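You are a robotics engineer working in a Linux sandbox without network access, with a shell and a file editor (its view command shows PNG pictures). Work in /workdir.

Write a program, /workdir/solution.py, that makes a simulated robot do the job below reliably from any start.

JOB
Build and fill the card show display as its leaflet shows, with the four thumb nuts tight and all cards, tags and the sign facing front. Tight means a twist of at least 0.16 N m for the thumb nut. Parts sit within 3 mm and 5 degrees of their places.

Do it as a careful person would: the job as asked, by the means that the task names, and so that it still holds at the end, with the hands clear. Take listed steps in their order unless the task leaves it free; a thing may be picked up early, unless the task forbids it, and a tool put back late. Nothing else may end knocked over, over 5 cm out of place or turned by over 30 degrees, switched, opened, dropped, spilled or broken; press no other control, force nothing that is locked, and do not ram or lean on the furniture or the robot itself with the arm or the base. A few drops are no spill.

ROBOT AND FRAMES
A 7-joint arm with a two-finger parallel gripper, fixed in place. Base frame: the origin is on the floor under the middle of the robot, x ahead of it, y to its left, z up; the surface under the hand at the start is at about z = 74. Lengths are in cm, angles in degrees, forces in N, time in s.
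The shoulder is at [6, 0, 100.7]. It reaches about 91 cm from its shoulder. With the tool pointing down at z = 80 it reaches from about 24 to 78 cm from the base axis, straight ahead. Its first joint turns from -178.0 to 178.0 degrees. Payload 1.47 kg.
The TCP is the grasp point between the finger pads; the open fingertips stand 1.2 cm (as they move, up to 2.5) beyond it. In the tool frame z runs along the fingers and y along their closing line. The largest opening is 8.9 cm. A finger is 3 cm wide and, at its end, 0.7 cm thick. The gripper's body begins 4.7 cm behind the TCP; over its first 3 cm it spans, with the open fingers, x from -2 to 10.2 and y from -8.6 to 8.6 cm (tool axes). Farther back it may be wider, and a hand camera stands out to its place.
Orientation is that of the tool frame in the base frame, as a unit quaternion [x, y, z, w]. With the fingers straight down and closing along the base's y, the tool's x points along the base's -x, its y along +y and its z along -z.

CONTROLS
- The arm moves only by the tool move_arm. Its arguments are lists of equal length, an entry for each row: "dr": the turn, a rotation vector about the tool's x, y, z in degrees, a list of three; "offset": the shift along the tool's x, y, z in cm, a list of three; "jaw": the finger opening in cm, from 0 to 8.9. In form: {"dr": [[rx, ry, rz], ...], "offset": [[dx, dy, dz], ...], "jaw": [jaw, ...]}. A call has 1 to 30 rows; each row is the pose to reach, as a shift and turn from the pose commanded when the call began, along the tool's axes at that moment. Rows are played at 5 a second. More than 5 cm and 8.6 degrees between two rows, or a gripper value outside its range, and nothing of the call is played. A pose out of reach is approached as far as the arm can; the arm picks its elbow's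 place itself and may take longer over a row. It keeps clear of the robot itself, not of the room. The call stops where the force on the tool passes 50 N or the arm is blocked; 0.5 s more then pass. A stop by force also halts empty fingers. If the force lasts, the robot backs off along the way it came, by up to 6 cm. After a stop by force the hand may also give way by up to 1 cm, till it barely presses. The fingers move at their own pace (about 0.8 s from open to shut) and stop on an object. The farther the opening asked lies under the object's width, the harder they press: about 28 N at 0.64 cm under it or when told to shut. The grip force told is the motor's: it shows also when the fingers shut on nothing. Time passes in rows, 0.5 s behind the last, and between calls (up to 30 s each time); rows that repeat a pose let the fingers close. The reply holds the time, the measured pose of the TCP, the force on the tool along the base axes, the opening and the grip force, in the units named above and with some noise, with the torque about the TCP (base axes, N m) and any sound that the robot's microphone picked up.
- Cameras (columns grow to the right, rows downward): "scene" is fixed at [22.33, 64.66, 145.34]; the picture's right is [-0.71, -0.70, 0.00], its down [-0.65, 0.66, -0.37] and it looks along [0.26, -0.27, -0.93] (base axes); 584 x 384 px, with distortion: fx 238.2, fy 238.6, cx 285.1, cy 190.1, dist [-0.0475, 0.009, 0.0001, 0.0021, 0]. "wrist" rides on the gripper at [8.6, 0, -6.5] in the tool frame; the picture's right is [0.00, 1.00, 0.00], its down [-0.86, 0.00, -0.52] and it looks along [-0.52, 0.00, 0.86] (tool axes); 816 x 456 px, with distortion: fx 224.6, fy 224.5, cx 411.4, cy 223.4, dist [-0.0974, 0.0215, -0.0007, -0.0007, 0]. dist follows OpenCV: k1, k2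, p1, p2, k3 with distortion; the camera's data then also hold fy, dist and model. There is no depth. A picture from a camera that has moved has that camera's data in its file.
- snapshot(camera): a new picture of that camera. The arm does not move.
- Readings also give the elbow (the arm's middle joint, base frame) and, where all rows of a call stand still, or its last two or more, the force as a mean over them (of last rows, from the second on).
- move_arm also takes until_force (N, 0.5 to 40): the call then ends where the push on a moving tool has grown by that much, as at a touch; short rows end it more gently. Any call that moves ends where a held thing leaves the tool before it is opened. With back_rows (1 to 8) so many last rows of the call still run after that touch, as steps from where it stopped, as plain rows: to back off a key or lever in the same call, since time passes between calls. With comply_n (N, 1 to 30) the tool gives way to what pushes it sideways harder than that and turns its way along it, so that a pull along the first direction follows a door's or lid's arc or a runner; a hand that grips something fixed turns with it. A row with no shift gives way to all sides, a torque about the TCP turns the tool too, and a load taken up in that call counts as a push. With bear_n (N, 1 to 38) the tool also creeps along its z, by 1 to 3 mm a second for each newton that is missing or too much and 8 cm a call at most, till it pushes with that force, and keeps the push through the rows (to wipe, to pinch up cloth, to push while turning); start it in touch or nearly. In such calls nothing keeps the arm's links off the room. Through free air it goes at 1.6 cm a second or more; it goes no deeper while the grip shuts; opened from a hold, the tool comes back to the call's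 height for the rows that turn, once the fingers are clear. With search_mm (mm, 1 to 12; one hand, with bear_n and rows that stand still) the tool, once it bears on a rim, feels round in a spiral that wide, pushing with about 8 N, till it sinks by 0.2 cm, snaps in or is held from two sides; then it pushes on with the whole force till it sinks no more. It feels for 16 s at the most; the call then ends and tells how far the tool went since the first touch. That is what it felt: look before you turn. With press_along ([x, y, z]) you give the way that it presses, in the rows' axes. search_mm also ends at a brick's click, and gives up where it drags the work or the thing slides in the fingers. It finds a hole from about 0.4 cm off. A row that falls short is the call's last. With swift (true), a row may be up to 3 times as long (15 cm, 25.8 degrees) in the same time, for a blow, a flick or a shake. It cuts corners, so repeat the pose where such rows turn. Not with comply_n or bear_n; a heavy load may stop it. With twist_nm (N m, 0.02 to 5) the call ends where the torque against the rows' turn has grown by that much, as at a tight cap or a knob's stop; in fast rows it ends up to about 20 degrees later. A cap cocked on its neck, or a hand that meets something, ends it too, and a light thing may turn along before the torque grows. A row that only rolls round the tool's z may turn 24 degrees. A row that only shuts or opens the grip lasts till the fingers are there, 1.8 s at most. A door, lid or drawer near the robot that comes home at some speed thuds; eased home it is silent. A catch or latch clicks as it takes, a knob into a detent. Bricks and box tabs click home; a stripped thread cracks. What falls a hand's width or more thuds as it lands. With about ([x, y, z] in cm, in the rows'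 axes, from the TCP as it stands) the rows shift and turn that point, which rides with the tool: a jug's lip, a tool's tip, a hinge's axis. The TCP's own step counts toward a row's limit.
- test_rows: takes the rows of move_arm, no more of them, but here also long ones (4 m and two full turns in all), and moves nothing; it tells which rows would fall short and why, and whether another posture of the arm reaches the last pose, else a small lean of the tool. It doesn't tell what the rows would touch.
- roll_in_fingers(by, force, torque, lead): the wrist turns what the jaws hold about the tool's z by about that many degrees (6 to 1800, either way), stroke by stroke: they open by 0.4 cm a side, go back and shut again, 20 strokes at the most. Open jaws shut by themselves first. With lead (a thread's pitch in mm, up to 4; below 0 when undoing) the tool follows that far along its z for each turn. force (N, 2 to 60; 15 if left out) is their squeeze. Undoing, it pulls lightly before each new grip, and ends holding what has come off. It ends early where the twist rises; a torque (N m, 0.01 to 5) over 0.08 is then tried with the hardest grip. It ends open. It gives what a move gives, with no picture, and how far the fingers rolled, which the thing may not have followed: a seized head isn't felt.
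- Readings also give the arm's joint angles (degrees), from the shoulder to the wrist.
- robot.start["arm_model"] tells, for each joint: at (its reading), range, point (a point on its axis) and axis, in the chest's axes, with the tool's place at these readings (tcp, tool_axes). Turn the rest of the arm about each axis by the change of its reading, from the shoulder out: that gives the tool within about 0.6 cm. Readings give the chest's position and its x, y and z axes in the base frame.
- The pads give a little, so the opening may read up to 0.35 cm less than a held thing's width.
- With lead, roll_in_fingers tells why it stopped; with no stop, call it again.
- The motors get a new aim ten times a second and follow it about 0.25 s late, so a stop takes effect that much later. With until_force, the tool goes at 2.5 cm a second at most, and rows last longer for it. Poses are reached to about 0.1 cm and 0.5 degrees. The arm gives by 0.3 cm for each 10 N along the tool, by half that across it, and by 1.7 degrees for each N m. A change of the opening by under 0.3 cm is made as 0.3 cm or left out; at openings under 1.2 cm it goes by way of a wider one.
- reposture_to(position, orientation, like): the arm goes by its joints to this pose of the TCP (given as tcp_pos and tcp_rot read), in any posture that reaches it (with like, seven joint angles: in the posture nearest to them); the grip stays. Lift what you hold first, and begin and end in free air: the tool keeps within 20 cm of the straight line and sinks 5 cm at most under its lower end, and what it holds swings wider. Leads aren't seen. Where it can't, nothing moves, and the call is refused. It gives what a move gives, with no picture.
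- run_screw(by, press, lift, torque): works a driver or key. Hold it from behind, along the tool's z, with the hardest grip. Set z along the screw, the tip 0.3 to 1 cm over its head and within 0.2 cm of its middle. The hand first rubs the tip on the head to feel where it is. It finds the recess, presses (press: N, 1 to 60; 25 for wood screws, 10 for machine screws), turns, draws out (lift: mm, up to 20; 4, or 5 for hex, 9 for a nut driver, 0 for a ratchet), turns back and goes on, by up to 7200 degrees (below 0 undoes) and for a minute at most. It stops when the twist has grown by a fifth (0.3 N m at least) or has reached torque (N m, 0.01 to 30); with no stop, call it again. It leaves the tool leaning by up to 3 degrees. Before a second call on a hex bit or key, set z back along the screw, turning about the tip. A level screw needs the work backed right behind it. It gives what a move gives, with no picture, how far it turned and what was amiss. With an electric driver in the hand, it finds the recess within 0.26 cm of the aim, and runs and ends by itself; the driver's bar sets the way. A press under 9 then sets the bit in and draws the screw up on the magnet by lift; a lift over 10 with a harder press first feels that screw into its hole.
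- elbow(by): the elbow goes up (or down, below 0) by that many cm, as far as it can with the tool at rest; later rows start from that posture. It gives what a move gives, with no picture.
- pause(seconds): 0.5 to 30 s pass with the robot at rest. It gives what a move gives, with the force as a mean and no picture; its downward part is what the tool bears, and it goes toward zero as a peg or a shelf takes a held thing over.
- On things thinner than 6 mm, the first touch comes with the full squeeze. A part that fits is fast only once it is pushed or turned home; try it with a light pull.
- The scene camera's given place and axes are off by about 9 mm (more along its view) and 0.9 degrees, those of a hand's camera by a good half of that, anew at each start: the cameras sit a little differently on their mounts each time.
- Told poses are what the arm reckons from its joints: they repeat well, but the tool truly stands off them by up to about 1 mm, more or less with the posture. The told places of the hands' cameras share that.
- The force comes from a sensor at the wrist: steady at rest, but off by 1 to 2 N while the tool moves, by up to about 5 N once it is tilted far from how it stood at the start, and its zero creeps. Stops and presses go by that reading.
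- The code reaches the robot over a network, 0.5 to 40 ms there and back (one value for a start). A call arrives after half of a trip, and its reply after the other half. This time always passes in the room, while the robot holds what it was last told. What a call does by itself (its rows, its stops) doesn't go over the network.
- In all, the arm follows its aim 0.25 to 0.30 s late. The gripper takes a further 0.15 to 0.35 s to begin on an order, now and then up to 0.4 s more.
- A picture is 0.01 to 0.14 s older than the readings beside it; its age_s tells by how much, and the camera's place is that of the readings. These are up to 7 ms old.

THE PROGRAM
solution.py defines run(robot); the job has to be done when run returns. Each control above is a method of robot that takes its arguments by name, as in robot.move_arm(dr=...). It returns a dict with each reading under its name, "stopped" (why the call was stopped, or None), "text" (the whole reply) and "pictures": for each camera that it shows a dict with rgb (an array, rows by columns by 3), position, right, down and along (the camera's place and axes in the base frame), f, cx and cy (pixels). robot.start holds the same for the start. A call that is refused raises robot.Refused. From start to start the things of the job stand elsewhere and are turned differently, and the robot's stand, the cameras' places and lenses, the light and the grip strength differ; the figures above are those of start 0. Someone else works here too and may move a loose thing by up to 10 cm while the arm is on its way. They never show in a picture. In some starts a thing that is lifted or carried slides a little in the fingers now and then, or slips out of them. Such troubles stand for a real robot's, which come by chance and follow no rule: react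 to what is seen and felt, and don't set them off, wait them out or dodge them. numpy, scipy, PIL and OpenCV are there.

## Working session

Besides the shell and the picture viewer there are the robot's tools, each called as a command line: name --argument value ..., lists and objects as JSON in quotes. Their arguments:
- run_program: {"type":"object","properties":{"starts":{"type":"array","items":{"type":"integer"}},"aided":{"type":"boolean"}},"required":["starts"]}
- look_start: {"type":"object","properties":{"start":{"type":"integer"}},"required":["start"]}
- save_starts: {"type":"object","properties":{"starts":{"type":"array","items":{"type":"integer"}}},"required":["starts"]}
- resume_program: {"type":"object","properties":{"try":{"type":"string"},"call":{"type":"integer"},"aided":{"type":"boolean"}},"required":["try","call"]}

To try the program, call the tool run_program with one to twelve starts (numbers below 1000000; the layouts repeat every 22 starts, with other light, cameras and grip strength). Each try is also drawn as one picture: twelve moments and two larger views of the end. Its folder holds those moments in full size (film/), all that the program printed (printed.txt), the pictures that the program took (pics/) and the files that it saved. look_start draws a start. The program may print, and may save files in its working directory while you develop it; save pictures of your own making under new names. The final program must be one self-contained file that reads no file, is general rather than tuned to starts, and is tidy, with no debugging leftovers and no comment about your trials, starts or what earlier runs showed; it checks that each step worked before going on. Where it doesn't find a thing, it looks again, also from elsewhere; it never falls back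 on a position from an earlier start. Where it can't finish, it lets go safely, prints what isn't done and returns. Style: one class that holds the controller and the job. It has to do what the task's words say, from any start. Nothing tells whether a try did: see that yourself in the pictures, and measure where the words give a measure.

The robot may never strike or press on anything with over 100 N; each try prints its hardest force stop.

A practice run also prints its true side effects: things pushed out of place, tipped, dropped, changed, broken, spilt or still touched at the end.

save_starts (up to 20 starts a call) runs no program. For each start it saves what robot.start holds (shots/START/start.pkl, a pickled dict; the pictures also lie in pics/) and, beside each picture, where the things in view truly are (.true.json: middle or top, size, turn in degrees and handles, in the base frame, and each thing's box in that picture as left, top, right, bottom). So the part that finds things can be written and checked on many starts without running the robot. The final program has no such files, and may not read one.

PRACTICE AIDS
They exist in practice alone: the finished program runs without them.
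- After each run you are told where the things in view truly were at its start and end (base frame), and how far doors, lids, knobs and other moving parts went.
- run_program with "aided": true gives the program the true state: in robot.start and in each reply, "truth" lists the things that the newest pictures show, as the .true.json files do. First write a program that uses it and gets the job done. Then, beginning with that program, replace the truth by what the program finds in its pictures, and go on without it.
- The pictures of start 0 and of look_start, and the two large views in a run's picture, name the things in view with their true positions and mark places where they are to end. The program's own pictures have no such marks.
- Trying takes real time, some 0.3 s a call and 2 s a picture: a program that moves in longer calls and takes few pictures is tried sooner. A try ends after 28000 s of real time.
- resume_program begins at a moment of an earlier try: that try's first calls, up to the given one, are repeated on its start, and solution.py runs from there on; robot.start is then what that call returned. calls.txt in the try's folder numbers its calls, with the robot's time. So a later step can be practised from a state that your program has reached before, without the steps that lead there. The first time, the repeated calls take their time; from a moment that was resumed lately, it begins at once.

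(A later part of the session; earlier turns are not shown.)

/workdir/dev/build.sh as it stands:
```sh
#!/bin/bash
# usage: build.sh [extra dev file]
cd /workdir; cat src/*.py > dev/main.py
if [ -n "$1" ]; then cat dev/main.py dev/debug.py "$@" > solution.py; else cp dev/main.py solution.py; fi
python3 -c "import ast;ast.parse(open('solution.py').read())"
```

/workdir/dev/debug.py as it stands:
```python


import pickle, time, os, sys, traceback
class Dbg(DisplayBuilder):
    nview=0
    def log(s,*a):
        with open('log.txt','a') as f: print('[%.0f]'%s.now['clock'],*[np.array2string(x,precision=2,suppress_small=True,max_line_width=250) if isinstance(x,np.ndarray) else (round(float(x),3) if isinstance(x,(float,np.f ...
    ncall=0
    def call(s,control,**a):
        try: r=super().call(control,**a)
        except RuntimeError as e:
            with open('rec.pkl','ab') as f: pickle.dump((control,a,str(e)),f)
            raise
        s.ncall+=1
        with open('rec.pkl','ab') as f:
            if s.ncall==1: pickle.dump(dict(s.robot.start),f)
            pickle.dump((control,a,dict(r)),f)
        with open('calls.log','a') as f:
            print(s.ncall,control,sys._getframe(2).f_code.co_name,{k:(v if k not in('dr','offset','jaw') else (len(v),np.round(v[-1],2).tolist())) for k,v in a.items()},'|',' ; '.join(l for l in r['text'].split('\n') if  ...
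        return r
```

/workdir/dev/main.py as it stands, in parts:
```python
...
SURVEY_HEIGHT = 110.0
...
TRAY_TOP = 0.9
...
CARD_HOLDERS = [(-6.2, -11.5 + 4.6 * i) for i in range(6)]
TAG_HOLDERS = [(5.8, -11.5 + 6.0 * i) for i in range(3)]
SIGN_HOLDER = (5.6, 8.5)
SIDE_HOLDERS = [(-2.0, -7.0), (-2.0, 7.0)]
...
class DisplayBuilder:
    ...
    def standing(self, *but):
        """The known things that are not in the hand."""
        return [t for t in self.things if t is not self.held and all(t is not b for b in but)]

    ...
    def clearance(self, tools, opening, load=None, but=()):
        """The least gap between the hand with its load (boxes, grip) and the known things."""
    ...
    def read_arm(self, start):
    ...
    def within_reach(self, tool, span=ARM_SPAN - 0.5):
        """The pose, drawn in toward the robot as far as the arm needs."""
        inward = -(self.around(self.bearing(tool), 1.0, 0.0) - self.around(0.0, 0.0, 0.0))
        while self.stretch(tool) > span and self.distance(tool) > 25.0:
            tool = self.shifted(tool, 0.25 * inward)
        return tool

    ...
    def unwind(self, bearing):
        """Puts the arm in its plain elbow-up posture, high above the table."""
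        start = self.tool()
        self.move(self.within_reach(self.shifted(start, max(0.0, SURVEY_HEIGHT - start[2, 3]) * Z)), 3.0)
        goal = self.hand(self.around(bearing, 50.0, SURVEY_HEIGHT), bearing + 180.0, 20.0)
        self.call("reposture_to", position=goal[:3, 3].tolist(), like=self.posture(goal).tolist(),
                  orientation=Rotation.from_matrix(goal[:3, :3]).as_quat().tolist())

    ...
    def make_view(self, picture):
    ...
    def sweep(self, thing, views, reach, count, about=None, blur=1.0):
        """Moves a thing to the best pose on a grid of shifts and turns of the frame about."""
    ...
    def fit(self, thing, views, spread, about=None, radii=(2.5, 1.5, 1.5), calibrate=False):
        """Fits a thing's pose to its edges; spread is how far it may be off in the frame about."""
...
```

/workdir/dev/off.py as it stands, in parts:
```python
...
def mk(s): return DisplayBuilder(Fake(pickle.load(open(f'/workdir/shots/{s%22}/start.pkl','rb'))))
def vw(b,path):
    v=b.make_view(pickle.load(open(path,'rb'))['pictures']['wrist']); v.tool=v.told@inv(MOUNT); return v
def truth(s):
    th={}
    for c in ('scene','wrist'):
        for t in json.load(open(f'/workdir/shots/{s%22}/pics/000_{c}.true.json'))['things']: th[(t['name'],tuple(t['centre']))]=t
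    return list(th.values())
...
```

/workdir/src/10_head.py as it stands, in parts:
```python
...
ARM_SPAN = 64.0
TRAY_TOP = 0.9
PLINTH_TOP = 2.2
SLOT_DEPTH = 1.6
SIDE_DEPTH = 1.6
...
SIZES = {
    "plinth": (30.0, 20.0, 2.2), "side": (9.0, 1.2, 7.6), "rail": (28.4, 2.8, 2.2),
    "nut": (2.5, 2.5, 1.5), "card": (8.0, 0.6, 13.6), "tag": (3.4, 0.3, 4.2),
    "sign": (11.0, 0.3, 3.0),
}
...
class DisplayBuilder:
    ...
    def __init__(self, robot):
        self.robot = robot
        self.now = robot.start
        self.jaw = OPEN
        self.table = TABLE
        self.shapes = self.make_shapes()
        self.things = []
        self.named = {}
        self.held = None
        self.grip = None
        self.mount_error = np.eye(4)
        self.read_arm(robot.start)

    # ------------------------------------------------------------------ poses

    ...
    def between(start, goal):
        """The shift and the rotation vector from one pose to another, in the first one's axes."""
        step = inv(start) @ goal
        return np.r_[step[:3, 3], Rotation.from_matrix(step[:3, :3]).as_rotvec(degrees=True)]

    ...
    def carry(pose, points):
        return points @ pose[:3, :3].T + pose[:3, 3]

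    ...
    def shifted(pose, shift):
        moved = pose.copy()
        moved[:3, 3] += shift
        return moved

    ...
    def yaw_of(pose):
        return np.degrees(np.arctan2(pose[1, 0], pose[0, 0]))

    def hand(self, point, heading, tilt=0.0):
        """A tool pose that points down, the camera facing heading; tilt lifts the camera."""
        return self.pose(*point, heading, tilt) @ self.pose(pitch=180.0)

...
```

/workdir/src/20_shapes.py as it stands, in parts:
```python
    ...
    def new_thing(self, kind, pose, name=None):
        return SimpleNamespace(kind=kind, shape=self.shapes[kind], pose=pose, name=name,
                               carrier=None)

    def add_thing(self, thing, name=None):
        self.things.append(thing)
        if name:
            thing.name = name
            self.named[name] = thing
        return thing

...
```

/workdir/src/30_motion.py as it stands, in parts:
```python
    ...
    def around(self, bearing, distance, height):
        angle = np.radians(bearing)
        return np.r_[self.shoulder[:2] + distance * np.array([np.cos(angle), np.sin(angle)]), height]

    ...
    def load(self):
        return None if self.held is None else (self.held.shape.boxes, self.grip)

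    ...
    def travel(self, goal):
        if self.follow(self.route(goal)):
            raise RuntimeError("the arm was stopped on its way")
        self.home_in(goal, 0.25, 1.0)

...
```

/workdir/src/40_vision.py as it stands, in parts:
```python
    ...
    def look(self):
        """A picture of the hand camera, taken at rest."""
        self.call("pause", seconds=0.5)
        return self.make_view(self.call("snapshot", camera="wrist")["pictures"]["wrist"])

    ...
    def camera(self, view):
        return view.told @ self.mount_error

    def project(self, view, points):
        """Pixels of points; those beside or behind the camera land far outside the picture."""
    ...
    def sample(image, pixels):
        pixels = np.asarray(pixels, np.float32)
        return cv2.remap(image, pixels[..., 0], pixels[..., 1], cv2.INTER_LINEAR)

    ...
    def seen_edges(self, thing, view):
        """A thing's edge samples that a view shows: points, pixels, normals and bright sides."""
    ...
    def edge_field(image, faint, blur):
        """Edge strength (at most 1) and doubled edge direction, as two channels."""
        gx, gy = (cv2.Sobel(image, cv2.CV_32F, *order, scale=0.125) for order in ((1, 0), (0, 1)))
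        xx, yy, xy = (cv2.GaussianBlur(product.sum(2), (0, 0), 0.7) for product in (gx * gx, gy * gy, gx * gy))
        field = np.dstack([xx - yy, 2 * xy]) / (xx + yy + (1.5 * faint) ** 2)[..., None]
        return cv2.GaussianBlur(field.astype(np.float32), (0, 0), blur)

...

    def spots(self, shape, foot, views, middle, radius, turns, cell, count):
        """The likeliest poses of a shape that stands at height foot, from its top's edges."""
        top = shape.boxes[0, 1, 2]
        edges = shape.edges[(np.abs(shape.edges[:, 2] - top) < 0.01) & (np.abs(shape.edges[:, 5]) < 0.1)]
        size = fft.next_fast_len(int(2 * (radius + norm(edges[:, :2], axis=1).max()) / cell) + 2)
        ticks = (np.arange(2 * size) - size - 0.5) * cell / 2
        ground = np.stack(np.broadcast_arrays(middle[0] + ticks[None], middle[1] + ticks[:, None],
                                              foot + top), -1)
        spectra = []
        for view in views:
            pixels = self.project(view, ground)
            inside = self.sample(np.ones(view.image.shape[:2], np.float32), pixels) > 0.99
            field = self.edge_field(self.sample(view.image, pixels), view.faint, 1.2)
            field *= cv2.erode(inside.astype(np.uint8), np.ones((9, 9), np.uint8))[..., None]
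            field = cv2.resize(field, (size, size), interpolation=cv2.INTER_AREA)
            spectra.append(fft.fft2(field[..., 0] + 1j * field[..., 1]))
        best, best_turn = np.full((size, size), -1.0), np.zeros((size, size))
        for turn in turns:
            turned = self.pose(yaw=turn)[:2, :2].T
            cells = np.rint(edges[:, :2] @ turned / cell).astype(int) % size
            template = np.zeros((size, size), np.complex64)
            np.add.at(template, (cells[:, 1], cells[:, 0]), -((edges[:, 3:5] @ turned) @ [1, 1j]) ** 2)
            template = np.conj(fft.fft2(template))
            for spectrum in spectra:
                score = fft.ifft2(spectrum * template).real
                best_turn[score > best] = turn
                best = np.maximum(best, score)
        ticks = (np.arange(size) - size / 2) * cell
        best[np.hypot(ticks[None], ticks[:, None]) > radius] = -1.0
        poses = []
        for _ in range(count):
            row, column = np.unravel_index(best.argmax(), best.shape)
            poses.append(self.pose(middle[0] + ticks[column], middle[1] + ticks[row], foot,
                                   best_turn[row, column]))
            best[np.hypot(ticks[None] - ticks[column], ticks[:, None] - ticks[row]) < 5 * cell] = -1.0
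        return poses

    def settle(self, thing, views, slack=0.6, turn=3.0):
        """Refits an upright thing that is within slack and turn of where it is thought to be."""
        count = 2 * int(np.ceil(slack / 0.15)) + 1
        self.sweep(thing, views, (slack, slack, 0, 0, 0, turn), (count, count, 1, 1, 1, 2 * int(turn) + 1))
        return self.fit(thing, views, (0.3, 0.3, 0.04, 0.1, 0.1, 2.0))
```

View /workdir/start0/pics/000_scene.png

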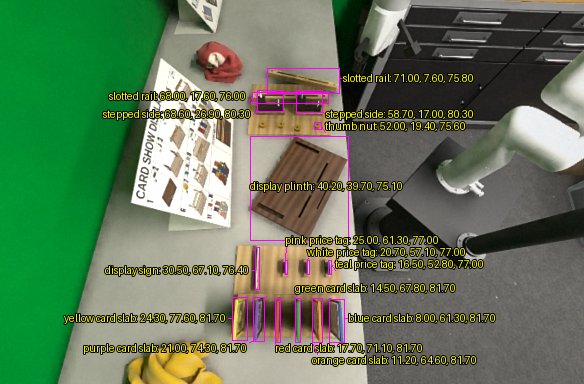

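```bash
cd /workdir; cat dev/t.py; cat dev/overview2.py; python3 - <<'E'
import json
for c in ('scene',):
    for t in json.load(open(f'/workdir/shots/0/pics/000_{c}.true.json'))['things']: print({k:v for k,v in t.items() if k!='box'})
E
ls runs; ls runs/006_start0
```

```text
from off import *
for s in range(11):
    b=mk(s); V=[vw(b,f'runs/006_start{s}/{n}.pkl') for n in('s-25','s25','s75')]; T=truth(s); t0=time.time()
    tp=[t for t in T if 'plinth' in t['name']][0]
    out=[]
    for p in b.spots(b.shapes['plinth'],74,V,(42,20),55,range(0,360,4),.4,3):
        for flip in (0,180):
            t=b.new_thing('plinth',p@b.pose(yaw=flip)); v=max(V,key=lambda v:len(b.seen_edges(t,v)[0])/norm(v.told[:3,3]-p[:3,3]))
            b.settle(t,[v],.9); sc=b.fit(t,[v],(.5,.5,.5,.7,.7,2))
            out.append((round(sc,2),np.round(t.pose[:2,3]-tp['centre'][:2],1).tolist(),round(b.wrap(b.yaw_of(t.pose)-tp['yaw']))))
    print(s,round(time.time()-t0,1),[round(v.faint,1) for v in V],[(float(a),c,d) for a,c,d in sorted(out)[::-1][:4]])
import pickle, json, numpy as np
for s in range(24):
    th={}
    for c in ('scene','wrist'):
        for t in json.load(open(f'shots/{s}/pics/000_{c}.true.json'))['things']:
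            th[(t['name'],tuple(t['centre']))]=t
    L=list(th.values())
    g=lambda n:[t for t in L if t['name']==n]
    f=lambda t:'(%.1f %.1f %.1f y%d t%d)'%(*t['centre'],t['yaw'],t['tilt'])
    print(s,'P',*map(f,g('display plinth')),'R',*map(f,g('slotted rail')),'S',*map(f,g('stepped side')),'N',*map(f,g('thumb nut')))
    print('     ', *[n[:3]+f(t) for n in('blue card slab','yellow card slab','teal price tag','display sign') for t in g(n)], len(L))
{'name': 'display plinth', 'centre': [40.2, 39.7, 75.1], 'size': [30.0, 20.0, 2.2], 'yaw': -72.0, 'tilt': 0, 'foot_top_z': [74.0, 76.2]}
{'name': 'slotted rail', 'centre': [68.0, 17.6, 76.0], 'size': [28.4, 2.8, 2.2], 'yaw': 45.0, 'tilt': 0, 'foot_top_z': [74.9, 77.1]}
{'name': 'slotted rail', 'centre': [71.0, 7.6, 75.8], 'size': [28.4, 2.8, 2.2], 'yaw': 27.0, 'tilt': 7, 'foot_top_z': [74.0, 77.7]}
{'name': 'stepped side', 'centre': [58.7, 17.0, 80.3], 'size': [1.2, 9.0, 10.8], 'yaw': -45.0, 'tilt': 0, 'foot_top_z': [74.9, 85.7]}
{'name': 'stepped side', 'centre': [68.6, 26.9, 80.3], 'size': [1.2, 9.0, 10.8], 'yaw': -45.0, 'tilt': 0, 'foot_top_z': [74.9, 85.7]}
{'name': 'red card slab', 'centre': [17.7, 71.1, 81.7], 'size': [8.0, 0.6, 13.6], 'yaw': -45.0, 'tilt': 0, 'foot_top_z': [74.9, 88.5]}
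{'name': 'blue card slab', 'centre': [8.0, 61.3, 81.7], 'size': [8.0, 0.6, 13.6], 'yaw': -45.0, 'tilt': 0, 'foot_top_z': [74.9, 88.5]}
{'name': 'yellow card slab', 'centre': [24.3, 77.6, 81.7], 'size': [8.0, 0.6, 13.6], 'yaw': -45.0, 'tilt': 0, 'foot_top_z': [74.9, 88.5]}
{'name': 'green card slab', 'centre': [14.5, 67.8, 81.7], 'size': [8.0, 0.6, 13.6], 'yaw': -45.0, 'tilt': 0, 'foot_top_z': [74.9, 88.5]}
{'name': 'purple card slab', 'centre': [21.0, 74.3, 81.7], 'size': [8.0, 0.6, 13.6], 'yaw': -45.0, 'tilt': 0, 'foot_top_z': [74.9, 88.5]}
{'name': 'orange card slab', 'centre': [11.2, 64.6, 81.7], 'size': [8.0, 0.6, 13.6], 'yaw': -45.0, 'tilt': 0, 'foot_top_z': [74.9, 88.5]}
{'name': 'white price tag', 'centre': [20.7, 57.1, 77.0], 'size': [3.4, 0.3, 4.2], 'yaw': -45.0, 'tilt': 0, 'foot_top_z': [74.9, 79.1]}
{'name': 'pink price tag', 'centre': [25.0, 61.3, 77.0], 'size': [3.4, 0.3, 4.2], 'yaw': -45.0, 'tilt': 0, 'foot_top_z': [74.9, 79.1]}
{'name': 'teal price tag', 'centre': [16.5, 52.8, 77.0], 'size': [3.4, 0.3, 4.2], 'yaw': -45.0, 'tilt': 0, 'foot_top_z': [74.9, 79.1]}
{'name': 'display sign', 'centre': [30.5, 67.1, 76.4], 'size': [11.0, 0.3, 3.0], 'yaw': -45.0, 'tilt': 0, 'foot_top_z': [74.9, 77.9]}
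{'name': 'thumb nut', 'centre': [52.0, 19.4, 75.6], 'size': [2.5, 2.5, 1.5], 'yaw': 135.0, 'tilt': 0, 'foot_top_z': [74.9, 76.4]}
002_start1
004_start0
005_start0
006_start0
006_start1
006_start10
006_start2
006_start3
006_start4
006_start5
006_start6
006_start7
006_start8
006_start9
calls.txt
film
film.png
pics
printed.txt
s-25.pkl
s25.pkl
s75.pkl
solution.py
```

```bash
cd /workdir; cat > src/50_find.py <<'E'
    # ------------------------------------------------------------------ finding things

    def overhead(self, bearing, distance=50.0):
        return self.hand(self.around(bearing, distance, SURVEY_HEIGHT), bearing + 180.0, 25.0)

    def survey(self, shift=0.0):
        """Pictures of the whole table from above."""
        views = []
        for bearing in (25.0, 70.0, -20.0):
            self.travel(self.overhead(bearing + shift, 50.0 - abs(shift) / 3.0))
            views.append(self.look())
        return views

    def best_view(self, thing, views):
        return max(views, key=lambda view: len(self.seen_edges(thing, view)[0])
                   / norm(self.camera(view)[:3, 3] - thing.pose[:3, 3]))

    def stock(self, tray):
        """The kinds of the parts that stand in a tray's holders, and their poses on the tray."""
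        if tray == "kit tray":
            return [("side", self.pose(x, y, TRAY_TOP, 90.0)) for x, y in SIDE_HOLDERS]
        return [(kind, self.pose(x, y, TRAY_TOP))
                for kind, holders in (("card", CARD_HOLDERS), ("tag", TAG_HOLDERS), ("sign", [SIGN_HOLDER]))
                for x, y in holders]

    def stocked_shape(self, kind):
        """One shape for a station and all that stands in its holders."""
        edges, boxes = [self.shapes[kind].edges], [self.shapes[kind].boxes]
        for part, pose in self.stock(kind) if kind != "plinth" else ():
            moved = self.shapes[part].edges.copy()
            moved[:, :12] = (moved[:, :12].reshape(-1, 4, 3) @ pose[:3, :3].T).reshape(-1, 12)
            moved[:, :3] += pose[:3, 3]
            edges.append(moved)
            boxes.append(np.sort(self.carry(pose, self.shapes[part].boxes), axis=1))
        return SimpleNamespace(edges=np.vstack(edges), boxes=np.vstack(boxes), posts=())

    def find_station(self, kind, views):
        """The plinth or a tray in survey pictures, or None."""
        shape, found = self.stocked_shape(kind), []
        for pose in self.spots(self.shapes[kind], self.table, views, self.around(25.0, 40.0, 0.0), 58.0,
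                               range(0, 360, 4), 0.4, 5):
            if any(norm(pose[:2, 3] - other.pose[:2, 3]) < 20.0 for other in self.things):
                continue
            for flip in (0.0, 180.0):
                thing = self.new_thing(kind, pose @ self.pose(yaw=flip))
                thing.shape = shape
                view = self.best_view(thing, views)
                self.settle(thing, [view], 0.9)
                found.append((self.fit(thing, [view], (0.5, 0.5, 0.5, 0.7, 0.7, 2.0)), thing))
        support, thing = max(found, key=lambda pair: pair[0], default=(0.0, None))
        self.last = sorted([round(f[0], 2) for f in found])[::-1]
        if support < (0.7 if kind == "plinth" else 0.45):
            return None
        x, y = thing.pose[:2, 3]
        return self.new_thing(kind, self.pose(x, y, self.table, self.yaw_of(thing.pose)))
E
cat > dev/t.py <<'E'
from off import *
ims=[]
for s in range(11):
    b=mk(s); V=[vw(b,f'runs/006_start{s}/{n}.pkl') for n in('s-25','s25','s75')]; T=truth(s); t0=time.time()
    for k in ('plinth','card tray','kit tray'):
        t=b.find_station(k,V); print(s,k,[float(x) for x in b.last[:4]],None if t is None else (t.pose[:2,3],round(b.yaw_of(t.pose))),end=' | ')
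        if t: b.add_thing(t,k)
    print(round(time.time()-t0,1))
E
python3 dev/t.py
```

```text
0 plinth [0.97, 0.89, 0.61, 0.44] (array([40.13, 39.72]), -72) | 0 card tray [0.79, 0.56, 0.28, 0.28] (array([20.48, 65.  ]), -45) | 0 kit tray [0.76, 0.46, 0.41, 0.22] (array([64.92, 20.45]), -45) | 3.8
1 plinth [0.96, 0.6, 0.57, 0.46] (array([34.22, 46.29]), -46) | 1 card tray [0.3, 0.25, 0.21, 0.21] None | 1 kit tray [0.75, 0.49, 0.37, 0.36] (array([53.33, 22.18]), -47) | 3.5
2 plinth [0.98, 0.98, 0.97, 0.55] (array([46.52, 35.73]), -149) | 2 card tray [0.55, 0.3, 0.3, 0.25] (array([19.62, 51.47]), -54) | 2 kit tray [0.74, 0.38, 0.37, 0.32] (array([66.89, 13.04]), -34) | 3.5
3 plinth [0.97, 0.59, 0.49, 0.49] (array([45.6 , 36.33]), -50) | 3 card tray [0.82, 0.58, 0.26, 0.24] (array([20.58, 56.48]), -47) | 3 kit tray [0.75, 0.44, 0.41, 0.39] (array([64.51, 12.51]), -47) | 3.9
4 plinth [0.98, 0.63, 0.59, 0.56] (array([42.46, 38.64]), -126) | 4 card tray [0.76, 0.56, 0.26, 0.26] (array([18.52, 58.98]), -40) | 4 kit tray [0.7, 0.4, 0.4, 0.39] (array([61.53, 16.04]), -48) | 3.6
5 plinth [0.83, 0.63, 0.51, 0.51] (array([30.33, 33.8 ]), -38) | 5 card tray [0.79, 0.56, 0.29, 0.26] (array([ 9.73, 60.08]), -45) | 5 kit tray [0.66, 0.55, 0.39, 0.38] (array([56.71, 14.63]), -42) | 3.5
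6 plinth [0.89, 0.58, 0.52, 0.39] (array([31.2, 45.6]), -63) | 6 card tray [0.27, 0.25, 0.22, 0.18] None | 6 kit tray [0.64, 0.38, 0.35, 0.33] (array([54.92, 24.2 ]), -45) | 3.6
7 plinth [0.96, 0.61, 0.49, 0.46] (array([26.57, 41.9 ]), 166) | 7 card tray [0.24, 0.22, 0.22, 0.18] None | 7 kit tray [0.72, 0.39, 0.36, 0.35] (array([51.29, 21.51]), -45) | 3.9
8 plinth [0.91, 0.76, 0.55, 0.45] (array([44.78,  5.71]), -90) | 8 card tray [0.23, 0.19, 0.19, 0.18] None | 8 kit tray [0.73, 0.52, 0.49, 0.43] (array([ 43.82, -27.87]), -89) | 3.4
9 plinth [0.96, 0.72, 0.61, 0.53] (array([32.7 , 32.35]), -56) | 9 card tray [0.79, 0.29, 0.28, 0.24] (array([11.83, 55.95]), -44) | 9 kit tray [0.71, 0.42, 0.41, 0.34] (array([57.57, 10.49]), -40) | 3.3
10 plinth [0.92, 0.56, 0.46, 0.4] (array([48.95, -0.01]), -85) | 10 card tray [0.58, 0.5, 0.38, 0.32] (array([43.01, 32.06]), -90) | 10 kit tray [0.68, 0.38, 0.37, 0.35] (array([ 44.36, -30.89]), -88) | 4.1
```

```bash
cd /workdir; python3 - <<'E'
import re
p='src/40_vision.py'; s=open(p).read()
a=s.index('    def spots('); b=s.index('    def settle(')
s=s[:a]+'''    def spots(self, shape, foot, views, middle, radius, turns, cell, count):
        """The likeliest poses of a shape that stands at height foot, from its tops' edges."""
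        level = shape.edges[np.abs(shape.edges[:, 5]) < 0.1]
        tops = {top: level[np.abs(level[:, 2] - top) < 0.01]
                for top in (shape.boxes[0, 1, 2], shape.boxes[:, 1, 2].max())}
        tops = {top: edges for top, edges in tops.items() if len(edges)}
        size = fft.next_fast_len(int(2 * (radius + norm(level[:, :2], axis=1).max()) / cell) + 2)
        ticks = (np.arange(2 * size) - size - 0.5) * cell / 2
        spectra = {}
        for (number, view), top in itertools.product(enumerate(views), tops):
            pixels = self.project(view, np.stack(np.broadcast_arrays(
                middle[0] + ticks[None], middle[1] + ticks[:, None], foot + top), -1))
            inside = self.sample(np.ones(view.image.shape[:2], np.float32), pixels) > 0.99
            field = self.edge_field(self.sample(view.image, pixels), view.faint, 1.2)
            field *= cv2.erode(inside.astype(np.uint8), np.ones((9, 9), np.uint8))[..., None]
            field = cv2.resize(field, (size, size), interpolation=cv2.INTER_AREA)
            spectra[number, top] = fft.fft2(field[..., 0] + 1j * field[..., 1])
        best, best_turn = np.full((size, size), -1.0), np.zeros((size, size))
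        for turn in turns:
            turned, templates = self.pose(yaw=turn)[:2, :2].T, {}
            for top, edges in tops.items():
                cells = np.rint(edges[:, :2] @ turned / cell).astype(int) % size
                template = np.zeros((size, size), np.complex64)
                np.add.at(template, (cells[:, 1], cells[:, 0]), -((edges[:, 3:5] @ turned) @ [1, 1j]) ** 2)
                templates[top] = np.conj(fft.fft2(template))
            for number in range(len(views)):
                score = fft.ifft2(sum(spectra[number, top] * templates[top] for top in tops)).real
                best_turn[score > best] = turn
                best = np.maximum(best, score)
        ticks = (np.arange(size) - size / 2) * cell
        best[np.hypot(ticks[None], ticks[:, None]) > radius] = -1.0
        poses = []
        for _ in range(count):
            row, column = np.unravel_index(best.argmax(), best.shape)
            poses.append(self.pose(middle[0] + ticks[column], middle[1] + ticks[row], foot,
                                   best_turn[row, column]))
            best[np.hypot(ticks[None] - ticks[column], ticks[:, None] - ticks[row]) < 5 * cell] = -1.0
        return poses

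'''+s[b:]
open(p,'w').write(s)
p='src/50_find.py'; s=open(p).read()
s=s.replace("self.spots(self.shapes[kind], self.table","self.spots(shape, self.table").replace("range(0, 360, 4), 0.4, 5)","range(0, 360, 4), 0.4, 8)")
open(p,'w').write(s)
E
python3 dev/t.py
```

```text
0 plinth [0.97, 0.89, 0.61, 0.44] (array([40.13, 39.72]), -72) | 0 card tray [0.81, 0.8, 0.56, 0.47] (array([20.47, 65.01]), -45) | 0 kit tray [0.76, 0.72, 0.57, 0.46] (array([64.92, 20.45]), -45) | 5.1
1 plinth [0.96, 0.6, 0.57, 0.46] (array([34.22, 46.29]), -46) | 1 card tray [0.78, 0.56, 0.43, 0.3] (array([11.19, 67.05]), -47) | 1 kit tray [0.75, 0.55, 0.43, 0.42] (array([53.33, 22.18]), -47) | 5.0
2 plinth [0.98, 0.98, 0.97, 0.55] (array([46.52, 35.73]), -149) | 2 card tray [0.8, 0.55, 0.55, 0.48] (array([23.42, 54.24]), -54) | 2 kit tray [0.74, 0.69, 0.42, 0.39] (array([66.89, 13.05]), -34) | 5.1
3 plinth [0.97, 0.59, 0.49, 0.49] (array([45.6 , 36.33]), -50) | 3 card tray [0.82, 0.6, 0.57, 0.55] (array([20.58, 56.48]), -47) | 3 kit tray [0.75, 0.43, 0.38, 0.35] (array([64.51, 12.51]), -47) | 5.3
4 plinth [0.98, 0.63, 0.59, 0.56] (array([42.46, 38.64]), -126) | 4 card tray [0.76, 0.76, 0.56, 0.51] (array([18.52, 58.98]), -40) | 4 kit tray [0.7, 0.38, 0.37, 0.36] (array([61.53, 16.04]), -48) | 5.5
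5 plinth [0.83, 0.63, 0.51, 0.51] (array([30.33, 33.8 ]), -38) | 5 card tray [0.78, 0.61, 0.56, 0.36] (array([ 9.74, 60.1 ]), -45) | 5 kit tray [0.73, 0.73, 0.55, 0.43] (array([56.38, 15.5 ]), -42) | 5.4
6 plinth [0.89, 0.58, 0.52, 0.39] (array([31.2, 45.6]), -63) | 6 card tray [0.24, 0.22, 0.22, 0.21] None | 6 kit tray [0.64, 0.4, 0.4, 0.39] (array([54.92, 24.2 ]), -45) | 6.1
7 plinth [0.96, 0.61, 0.49, 0.47] (array([26.57, 41.9 ]), 166) | 7 card tray [0.29, 0.25, 0.25, 0.24] None | 7 kit tray [0.73, 0.45, 0.36, 0.35] (array([51.29, 21.51]), -44) | 5.5
8 plinth [0.91, 0.76, 0.55, 0.45] (array([44.78,  5.71]), -90) | 8 card tray [0.77, 0.57, 0.46, 0.3] (array([45.83, 36.69]), -90) | 8 kit tray [0.73, 0.51, 0.49, 0.43] (array([ 43.82, -27.87]), -89) | 5.9
9 plinth [0.96, 0.72, 0.61, 0.54] (array([32.7 , 32.35]), -56) | 9 card tray [0.79, 0.56, 0.55, 0.49] (array([11.83, 55.95]), -44) | 9 kit tray [0.71, 0.69, 0.42, 0.42] (array([57.57, 10.49]), -40) | 6.1
10 plinth [0.92, 0.56, 0.54, 0.46] (array([48.95, -0.01]), -85) | 10 card tray [0.72, 0.46, 0.41, 0.38] (array([42.89, 32.05]), -90) | 10 kit tray [0.68, 0.44, 0.41, 0.39] (array([ 44.36, -30.89]), -88) | 5.5
```

```bash
cd /workdir; python3 - <<'E'
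p='src/50_find.py'; s=open(p).read()
s=s[:s.index('    def find_station')]+'''    def find_station(self, kind, views):
        """The plinth or a tray in survey pictures, or None."""
        shape, found = self.stocked_shape(kind), []

        def weigh(pose):
            thing = self.new_thing(kind, pose)
            thing.shape = shape
            view = self.best_view(thing, views)
            self.settle(thing, [view], 0.9)
            found.append((self.fit(thing, [view], (0.5, 0.5, 0.5, 0.7, 0.7, 2.0)), len(found), thing.pose))

        for pose in self.spots(shape, self.table, views, self.around(25.0, 40.0, 0.0), 58.0,
                               range(0, 360, 4), 0.4, 6):
            if all(norm(pose[:2, 3] - other.pose[:2, 3]) > 20.0 for other in self.things):
                weigh(pose)
                weigh(pose @ self.pose(yaw=180.0))
        if found and kind == "card tray":
            likeliest = max(found)[2]
            for slots in (-2, -1, 1, 2):
                weigh(likeliest @ self.pose(y=4.6 * slots))
        self.log("station", kind, np.sort([f[0] for f in found])[::-1][:5])
        if not found or max(found)[0] < (0.7 if kind == "plinth" else 0.5):
            return None
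        return self.new_thing(kind, self.level(max(found)[2], self.table))

    def level(self, pose, height):
        return self.pose(*pose[:2, 3], height, self.yaw_of(pose))

    def find_leaflet(self, views):
        """The leaflet leans back behind the work; it matters as an obstacle."""
        trays = [self.named[kind].pose for kind in ("card tray", "kit tray")]
        middle, row = (trays[0][:3, 3] + trays[1][:3, 3]) / 2, trays[1][:3, 3] - trays[0][:3, 3]
        foot = self.pose(*middle, np.degrees(np.arctan2(row[1], row[0]))) @ self.pose(y=17.0)
        leaflet = self.new_thing("leaflet", foot @ self.pose(roll=-LEAFLET_LEAN))
        self.sweep(leaflet, views, (24.0, 14.0, 0, 0, 0, 24.0), (49, 29, 1, 1, 1, 17), foot, 2.5)
        foot = self.level(leaflet.pose, self.table)
        self.sweep(leaflet, views, (1.5, 1.5, 0, 0, 0, 3.0), (11, 11, 1, 1, 1, 7), foot)
        support = self.fit(leaflet, views, (1.0, 1.0, 0.3, 3.0, 0.3, 2.0), foot)
        self.log("leaflet", support, self.between(self.pose(*middle, self.yaw_of(trays[1])), leaflet.pose))
        return leaflet

    def vantage(self, point, distance, turn=0.0, tilt=20.0):
        """A free tool pose whose camera looks at point; with turn 0 it faces the robot."""
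        tool = self.hand(point, self.bearing(self.pose(*point)) + 180.0 + turn, tilt)
        camera = tool @ self.mount
        tool = self.within_reach(self.shifted(tool, point - distance * camera[:3, 2] - camera[:3, 3]))
        while self.distance(tool) < 26.0:
            tool = self.shifted(tool, 0.05 * (tool[:3, 3] - self.shoulder) * [1.0, 1.0, 0.0])
        while tool[2, 3] < SURVEY_HEIGHT and self.clearance([tool], self.jaw, self.load())[0] < 3.0:
            tool = self.within_reach(self.shifted(tool, Z))
        return tool

    def view_of(self, point, distance, turn=0.0, tilt=20.0):
        self.travel(self.vantage(point, distance, turn, tilt))
        return self.look()

    def calibrate(self):
        """Finds how the camera sits on its mount, from views of the plinth from all sides."""
        plinth = self.named["plinth"]
        for _ in range(3):
            views = []
            for turn, tilt, distance in ((-125.0, 15.0, 24.0), (-45.0, 0.0, 21.0), (45.0, 32.0, 27.0),
                                         (125.0, 10.0, 22.0)):
                views.append(self.view_of(plinth.pose[:3, 3], distance, turn, tilt))
            self.mount_error = np.eye(4)
            self.settle(plinth, views[-1:], 1.5)
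            plinth.pose = self.level(plinth.pose, self.table)
            self.fit(plinth, views, (1.0, 1.0, 0.05, 0.1, 0.1, 2.0), radii=(12.0, 8.0, 5.0, 3.0, 2.0, 1.5, 1.5),
                     calibrate=True)
            supports = [self.support(plinth, [view]) for view in views]
            self.log("calibrate", np.array(supports), self.between(np.eye(4), self.mount_error), plinth.pose[:3, 3])
            if min(supports) > 0.65:
                return
            self.search(plinth)
        raise RuntimeError("the camera can't be calibrated on the plinth")

    def loose_parts(self, kind, views, middle, radius, count):
        """The rails or nuts that lie about middle, best first, with their support."""
        shape, found = self.shapes[kind], []
        turns, cell = (range(0, 180, 3), 0.3) if kind == "rail" else ([0.0], 0.15)
        for foot in (self.table + TRAY_TOP, self.table):
            for pose in self.spots(shape, foot, views, middle, radius, turns, cell, 2 * count + 2):
                thing = self.new_thing(kind, pose)
                found.append((self.refit(thing, views, rough=True), len(found), thing))
        parts = []
        self.log("loose", kind, np.sort([f[0] for f in found])[::-1][:12])
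        for support, _, thing in sorted(found, reverse=True):
            others = parts + [t for t in self.standing() if t.kind == kind]
            if support > 0.55 and all(norm(thing.pose[:2, 3] - t.pose[:2, 3]) > 2.2 for t in others):
                parts.append(thing)
        return parts[:count]

    def refit(self, thing, views, rough=False):
        """Fits a standing thing anew; a loose rail may lie askew on the tray's rim."""
        if thing.kind == "rail" and thing.carrier is None:
            top = thing.pose @ self.pose(z=2.2)
            if rough:
                self.sweep(thing, views, (0.6, 0.6, 0.6, 0, 3.0, 2.0), (5, 7, 5, 1, 5, 5), top)
                self.sweep(thing, views, (0, 0.2, 0.2, 15.0, 0, 0), (1, 5, 5, 11, 1, 1), thing.pose @ self.pose(z=2.2))
            return self.fit(thing, views, (0.4, 0.4, 0.3, 5.0, 1.5, 2.0) if rough else (0.3, 0.3, 0.1, 1.0, 0.3, 1.0),
                            radii=(3.0, 2.5, 1.5, 1.5))
        return self.settle(thing, views, 0.6 if rough else 0.3, 0.0 if thing.kind == "nut" else 2.0)

    def colour(self, thing, views):
        """The colour along a card's or a tag's top and upper rim."""
        length, thickness, height = SIZES[thing.kind]
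        points = self.carry(thing.pose, np.array([(x * length, y * thickness, height - drop)
                                                  for x in np.linspace(-0.4, 0.4, 9)
                                                  for y, drop in ((0.0, 0.0), (-0.5, 0.2))]))
        return np.median(np.vstack([self.sample(view.image, self.project(view, points[None]))[0]
                                    for view in views]), axis=0)

    def take_stock(self, kind):
        """Looks at a tray from close by and notes the parts in its holders."""
        tray = self.named[kind]
        views = [self.view_of(tray.pose[:3, 3] + 3.0 * Z, 32.0, turn, 25.0) for turn in (-50.0, 50.0)]
        whole = self.new_thing(kind, tray.pose)
        whole.shape = self.stocked_shape(kind)
        others, self.things = self.things, []
        self.settle(whole, views, 1.2)
        self.things = others
        self.relocate(tray, whole.pose)
        for part in self.things:
            if part.carrier is tray:
                support = self.refit(part, views)
                self.log("stock", part.kind, support, part.pose[:3, 3], self.colour(part, views) if part.kind != "side" else "")
        return views

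    def relocate(self, thing, pose):
        """Gives a thing a new pose; what it carries goes along."""
        for part in self.things:
            if part.carrier is thing and part is not self.held:
                self.relocate(part, pose @ inv(thing.pose) @ part.pose)
        thing.pose = pose

    def explore(self):
        """Finds the plinth, the trays and every part."""
        self.unwind(25.0)
        for shift in (0.0, 20.0, -20.0):
            views = self.survey(shift)
            for kind in ("plinth", "card tray", "kit tray"):
                station = None if kind in self.named else self.find_station(kind, views)
                if station:
                    self.add_thing(station, kind)
            if len(self.named) == 3:
                break
        else:
            raise RuntimeError("the plinth and the two trays weren't all found")
        for kind in ("card tray", "kit tray"):
            for part, pose in self.stock(kind):
                self.add_thing(self.new_thing(part, self.named[kind].pose @ pose)).carrier = self.named[kind]
        self.add_thing(self.find_leaflet(views))
        self.calibrate()
        self.take_stock("card tray")
        views = self.take_stock("kit tray")
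        for kind, count in (("rail", 2), ("nut", 4)):
            for part in self.loose_parts(kind, views, self.named["kit tray"].pose[:3, 3], 24.0, count):
                self.add_thing(part)
                self.log(kind, self.support(part, views), self.between(self.named["kit tray"].pose, part.pose), part.pose[:3, 3])

'''
open(p,'w').write(s)
p='src/10_head.py'; s=open(p).read()
s=s.replace("TRAY_TOP = 0.9\n","TRAY_TOP = 0.9\nLEAFLET_LEAN = 28.5\n")
s=s.replace("        self.read_arm(robot.start)\n","        self.read_arm(robot.start)\n        self.mount = inv(self.tool()) @ self.make_view(robot.start[\"pictures\"][\"wrist\"]).told\n")
open(p,'w').write(s)
p='dev/build.sh'
open(p,'w').write('''#!/bin/bash
# usage: build.sh [extra dev file]
cd /workdir; cat src/*.py > dev/main.py
if [ -n "$1" ]; then cat dev/main.py dev/debug.py "$@" > solution.py; else grep -v '^ *self\\.log(' dev/main.py > solution.py; fi
python3 -c "import ast;ast.parse(open('solution.py').read())"
''')
E
cat > dev/r1.py <<'E'
def run(robot):
    b=Dbg(robot)
    try: b.explore()
    except Exception: b.log(traceback.format_exc()); print(traceback.format_exc()[-600:])
E
bash dev/build.sh dev/r1.py
```

```text
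(no output)
```

run_program --starts '[0,6]' --aided true

```text
start 0: the program ran to its end; ended at 78 s after 39 calls; force stops 0; side effects: none; picture: runs/007_start0/film.png
truly, at the start (base frame, cm): display plinth middle [40.2, 39.7, 75.1], turned -72.0 degrees; slotted rail middle [68.0, 17.6, 76.0], turned 45.0 degrees; slotted rail middle [71.0, 7.6, 75.8], turned 27.0 degrees; stepped side middle [58.7, 17.0, 80.3], turned -45.0 degrees; stepped side middle [68.6, 26.9, 80.3], turned -45.0 degrees; red card slab middle [17.7, 71.1, 81.7], turned -45.0 degrees; blue card slab middle [8.0, 61.3, 81.7], turned -45.0 degrees; yellow card slab middle [24.3, 77.6, 81.7], turned -45.0 degrees; green card slab middle [14.5, 67.8, 81.7], turned -45.0 degrees; purple card slab middle [21.0, 74.3, 81.7], turned -45.0 degrees; orange card slab middle [11.2, 64.6, 81.7], turned -45.0 degrees; white price tag middle [20.7, 57.1, 77.0], turned -45.0 degrees; pink price tag middle [25.0, 61.3, 77.0], turned -45.0 degrees; teal price tag middle [16.5, 52.8, 77.0], turned -45.0 degrees; display sign middle [30.5, 67.1, 76.4], turned -45.0 degrees; thumb nut middle [52.0, 19.4, 75.6], turned 135.0 degrees
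truly, at the end (base frame, cm): display plinth middle [40.2, 39.7, 75.1], turned -72.0 degrees; slotted rail middle [68.0, 17.6, 76.0], turned 45.0 degrees; slotted rail middle [71.0, 7.6, 75.8], turned 27.0 degrees; stepped side middle [58.7, 17.0, 80.3], turned -45.0 degrees; stepped side middle [68.6, 26.9, 80.3], turned -45.0 degrees; red card slab middle [17.7, 71.1, 81.7], turned -45.0 degrees; blue card slab middle [8.0, 61.3, 81.7], turned -45.0 degrees; yellow card slab middle [24.3, 77.6, 81.7], turned -45.0 degrees; green card slab middle [14.5, 67.8, 81.7], turned -45.0 degrees; purple card slab middle [21.0, 74.3, 81.7], turned -45.0 degrees; orange card slab middle [11.2, 64.6, 81.7], turned -45.0 degrees; white price tag middle [20.7, 57.1, 77.0], turned -45.0 degrees; pink price tag middle [25.0, 61.3, 77.0], turned -45.0 degrees; teal price tag middle [16.5, 52.8, 77.0], turned -45.0 degrees; display sign middle [30.5, 67.1, 76.4], turned -45.0 degrees; thumb nut middle [52.0, 19.4, 75.6], turned 135.0 degrees

start 6: the program ran to its end; ended at 59 s after 30 calls; force stops 0; side effects: none; picture: runs/007_start6/film.png
truly, at the start (base frame, cm): display plinth middle [31.0, 45.0, 75.1], turned -64.0 degrees; slotted rail middle [57.4, 21.1, 76.0], turned 45.0 degrees; slotted rail middle [61.3, 17.2, 76.0], turned 45.0 degrees; stepped side middle [48.1, 20.5, 80.3], turned -45.0 degrees; stepped side middle [58.0, 30.4, 80.3], turned -45.0 degrees; red card slab middle [7.1, 74.6, 81.7], turned -45.0 degrees; blue card slab middle [-2.6, 64.8, 81.7], turned -45.0 degrees; yellow card slab middle [13.6, 81.1, 81.7], turned -45.0 degrees; green card slab middle [3.9, 71.3, 81.7], turned -45.0 degrees; purple card slab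 middle [10.4, 77.9, 81.7], turned -45.0 degrees; orange card slab middle [0.6, 68.1, 81.7], turned -45.0 degrees; white price tag middle [10.1, 60.6, 77.0], turned -45.0 degrees; pink price tag middle [14.4, 64.8, 77.0], turned -45.0 degrees; teal price tag middle [5.9, 56.4, 77.0], turned -45.0 degrees; display sign middle [19.9, 70.6, 76.4], turned -45.0 degrees; thumb nut middle [41.4, 23.0, 75.6], turned 135.0 degrees
truly, at the end (base frame, cm): display plinth middle [31.0, 45.0, 75.1], turned -64.0 degrees; slotted rail middle [57.4, 21.1, 76.0], turned 45.0 degrees; slotted rail middle [61.3, 17.2, 76.0], turned 45.0 degrees; stepped side middle [48.1, 20.5, 80.3], turned -45.0 degrees; stepped side middle [58.0, 30.4, 80.3], turned -45.0 degrees; red card slab middle [7.1, 74.6, 81.7], turned -45.0 degrees; blue card slab middle [-2.6, 64.8, 81.7], turned -45.0 degrees; yellow card slab middle [13.6, 81.1, 81.7], turned -45.0 degrees; green card slab middle [3.9, 71.3, 81.7], turned -45.0 degrees; purple card slab middle [10.4, 77.9, 81.7], turned -45.0 degrees; orange card slab middle [0.6, 68.1, 81.7], turned -45.0 degrees; white price tag middle [10.1, 60.6, 77.0], turned -45.0 degrees; pink price tag middle [14.4, 64.8, 77.0], turned -45.0 degrees; teal price tag middle [5.9, 56.4, 77.0], turned -45.0 degrees; display sign middle [19.9, 70.6, 76.4], turned -45.0 degrees; thumb nut middle [41.4, 23.0, 75.6], turned 135.0 degrees
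Traceback (most recent call last):
  File "solution.py", line 955, in run
    try: b.explore()
         ~~~~~~~~~^^
  File "solution.py", line 920, in explore
    raise RuntimeError("the plinth and the two trays weren't all found")
RuntimeError: the plinth and the two trays weren't all found
```

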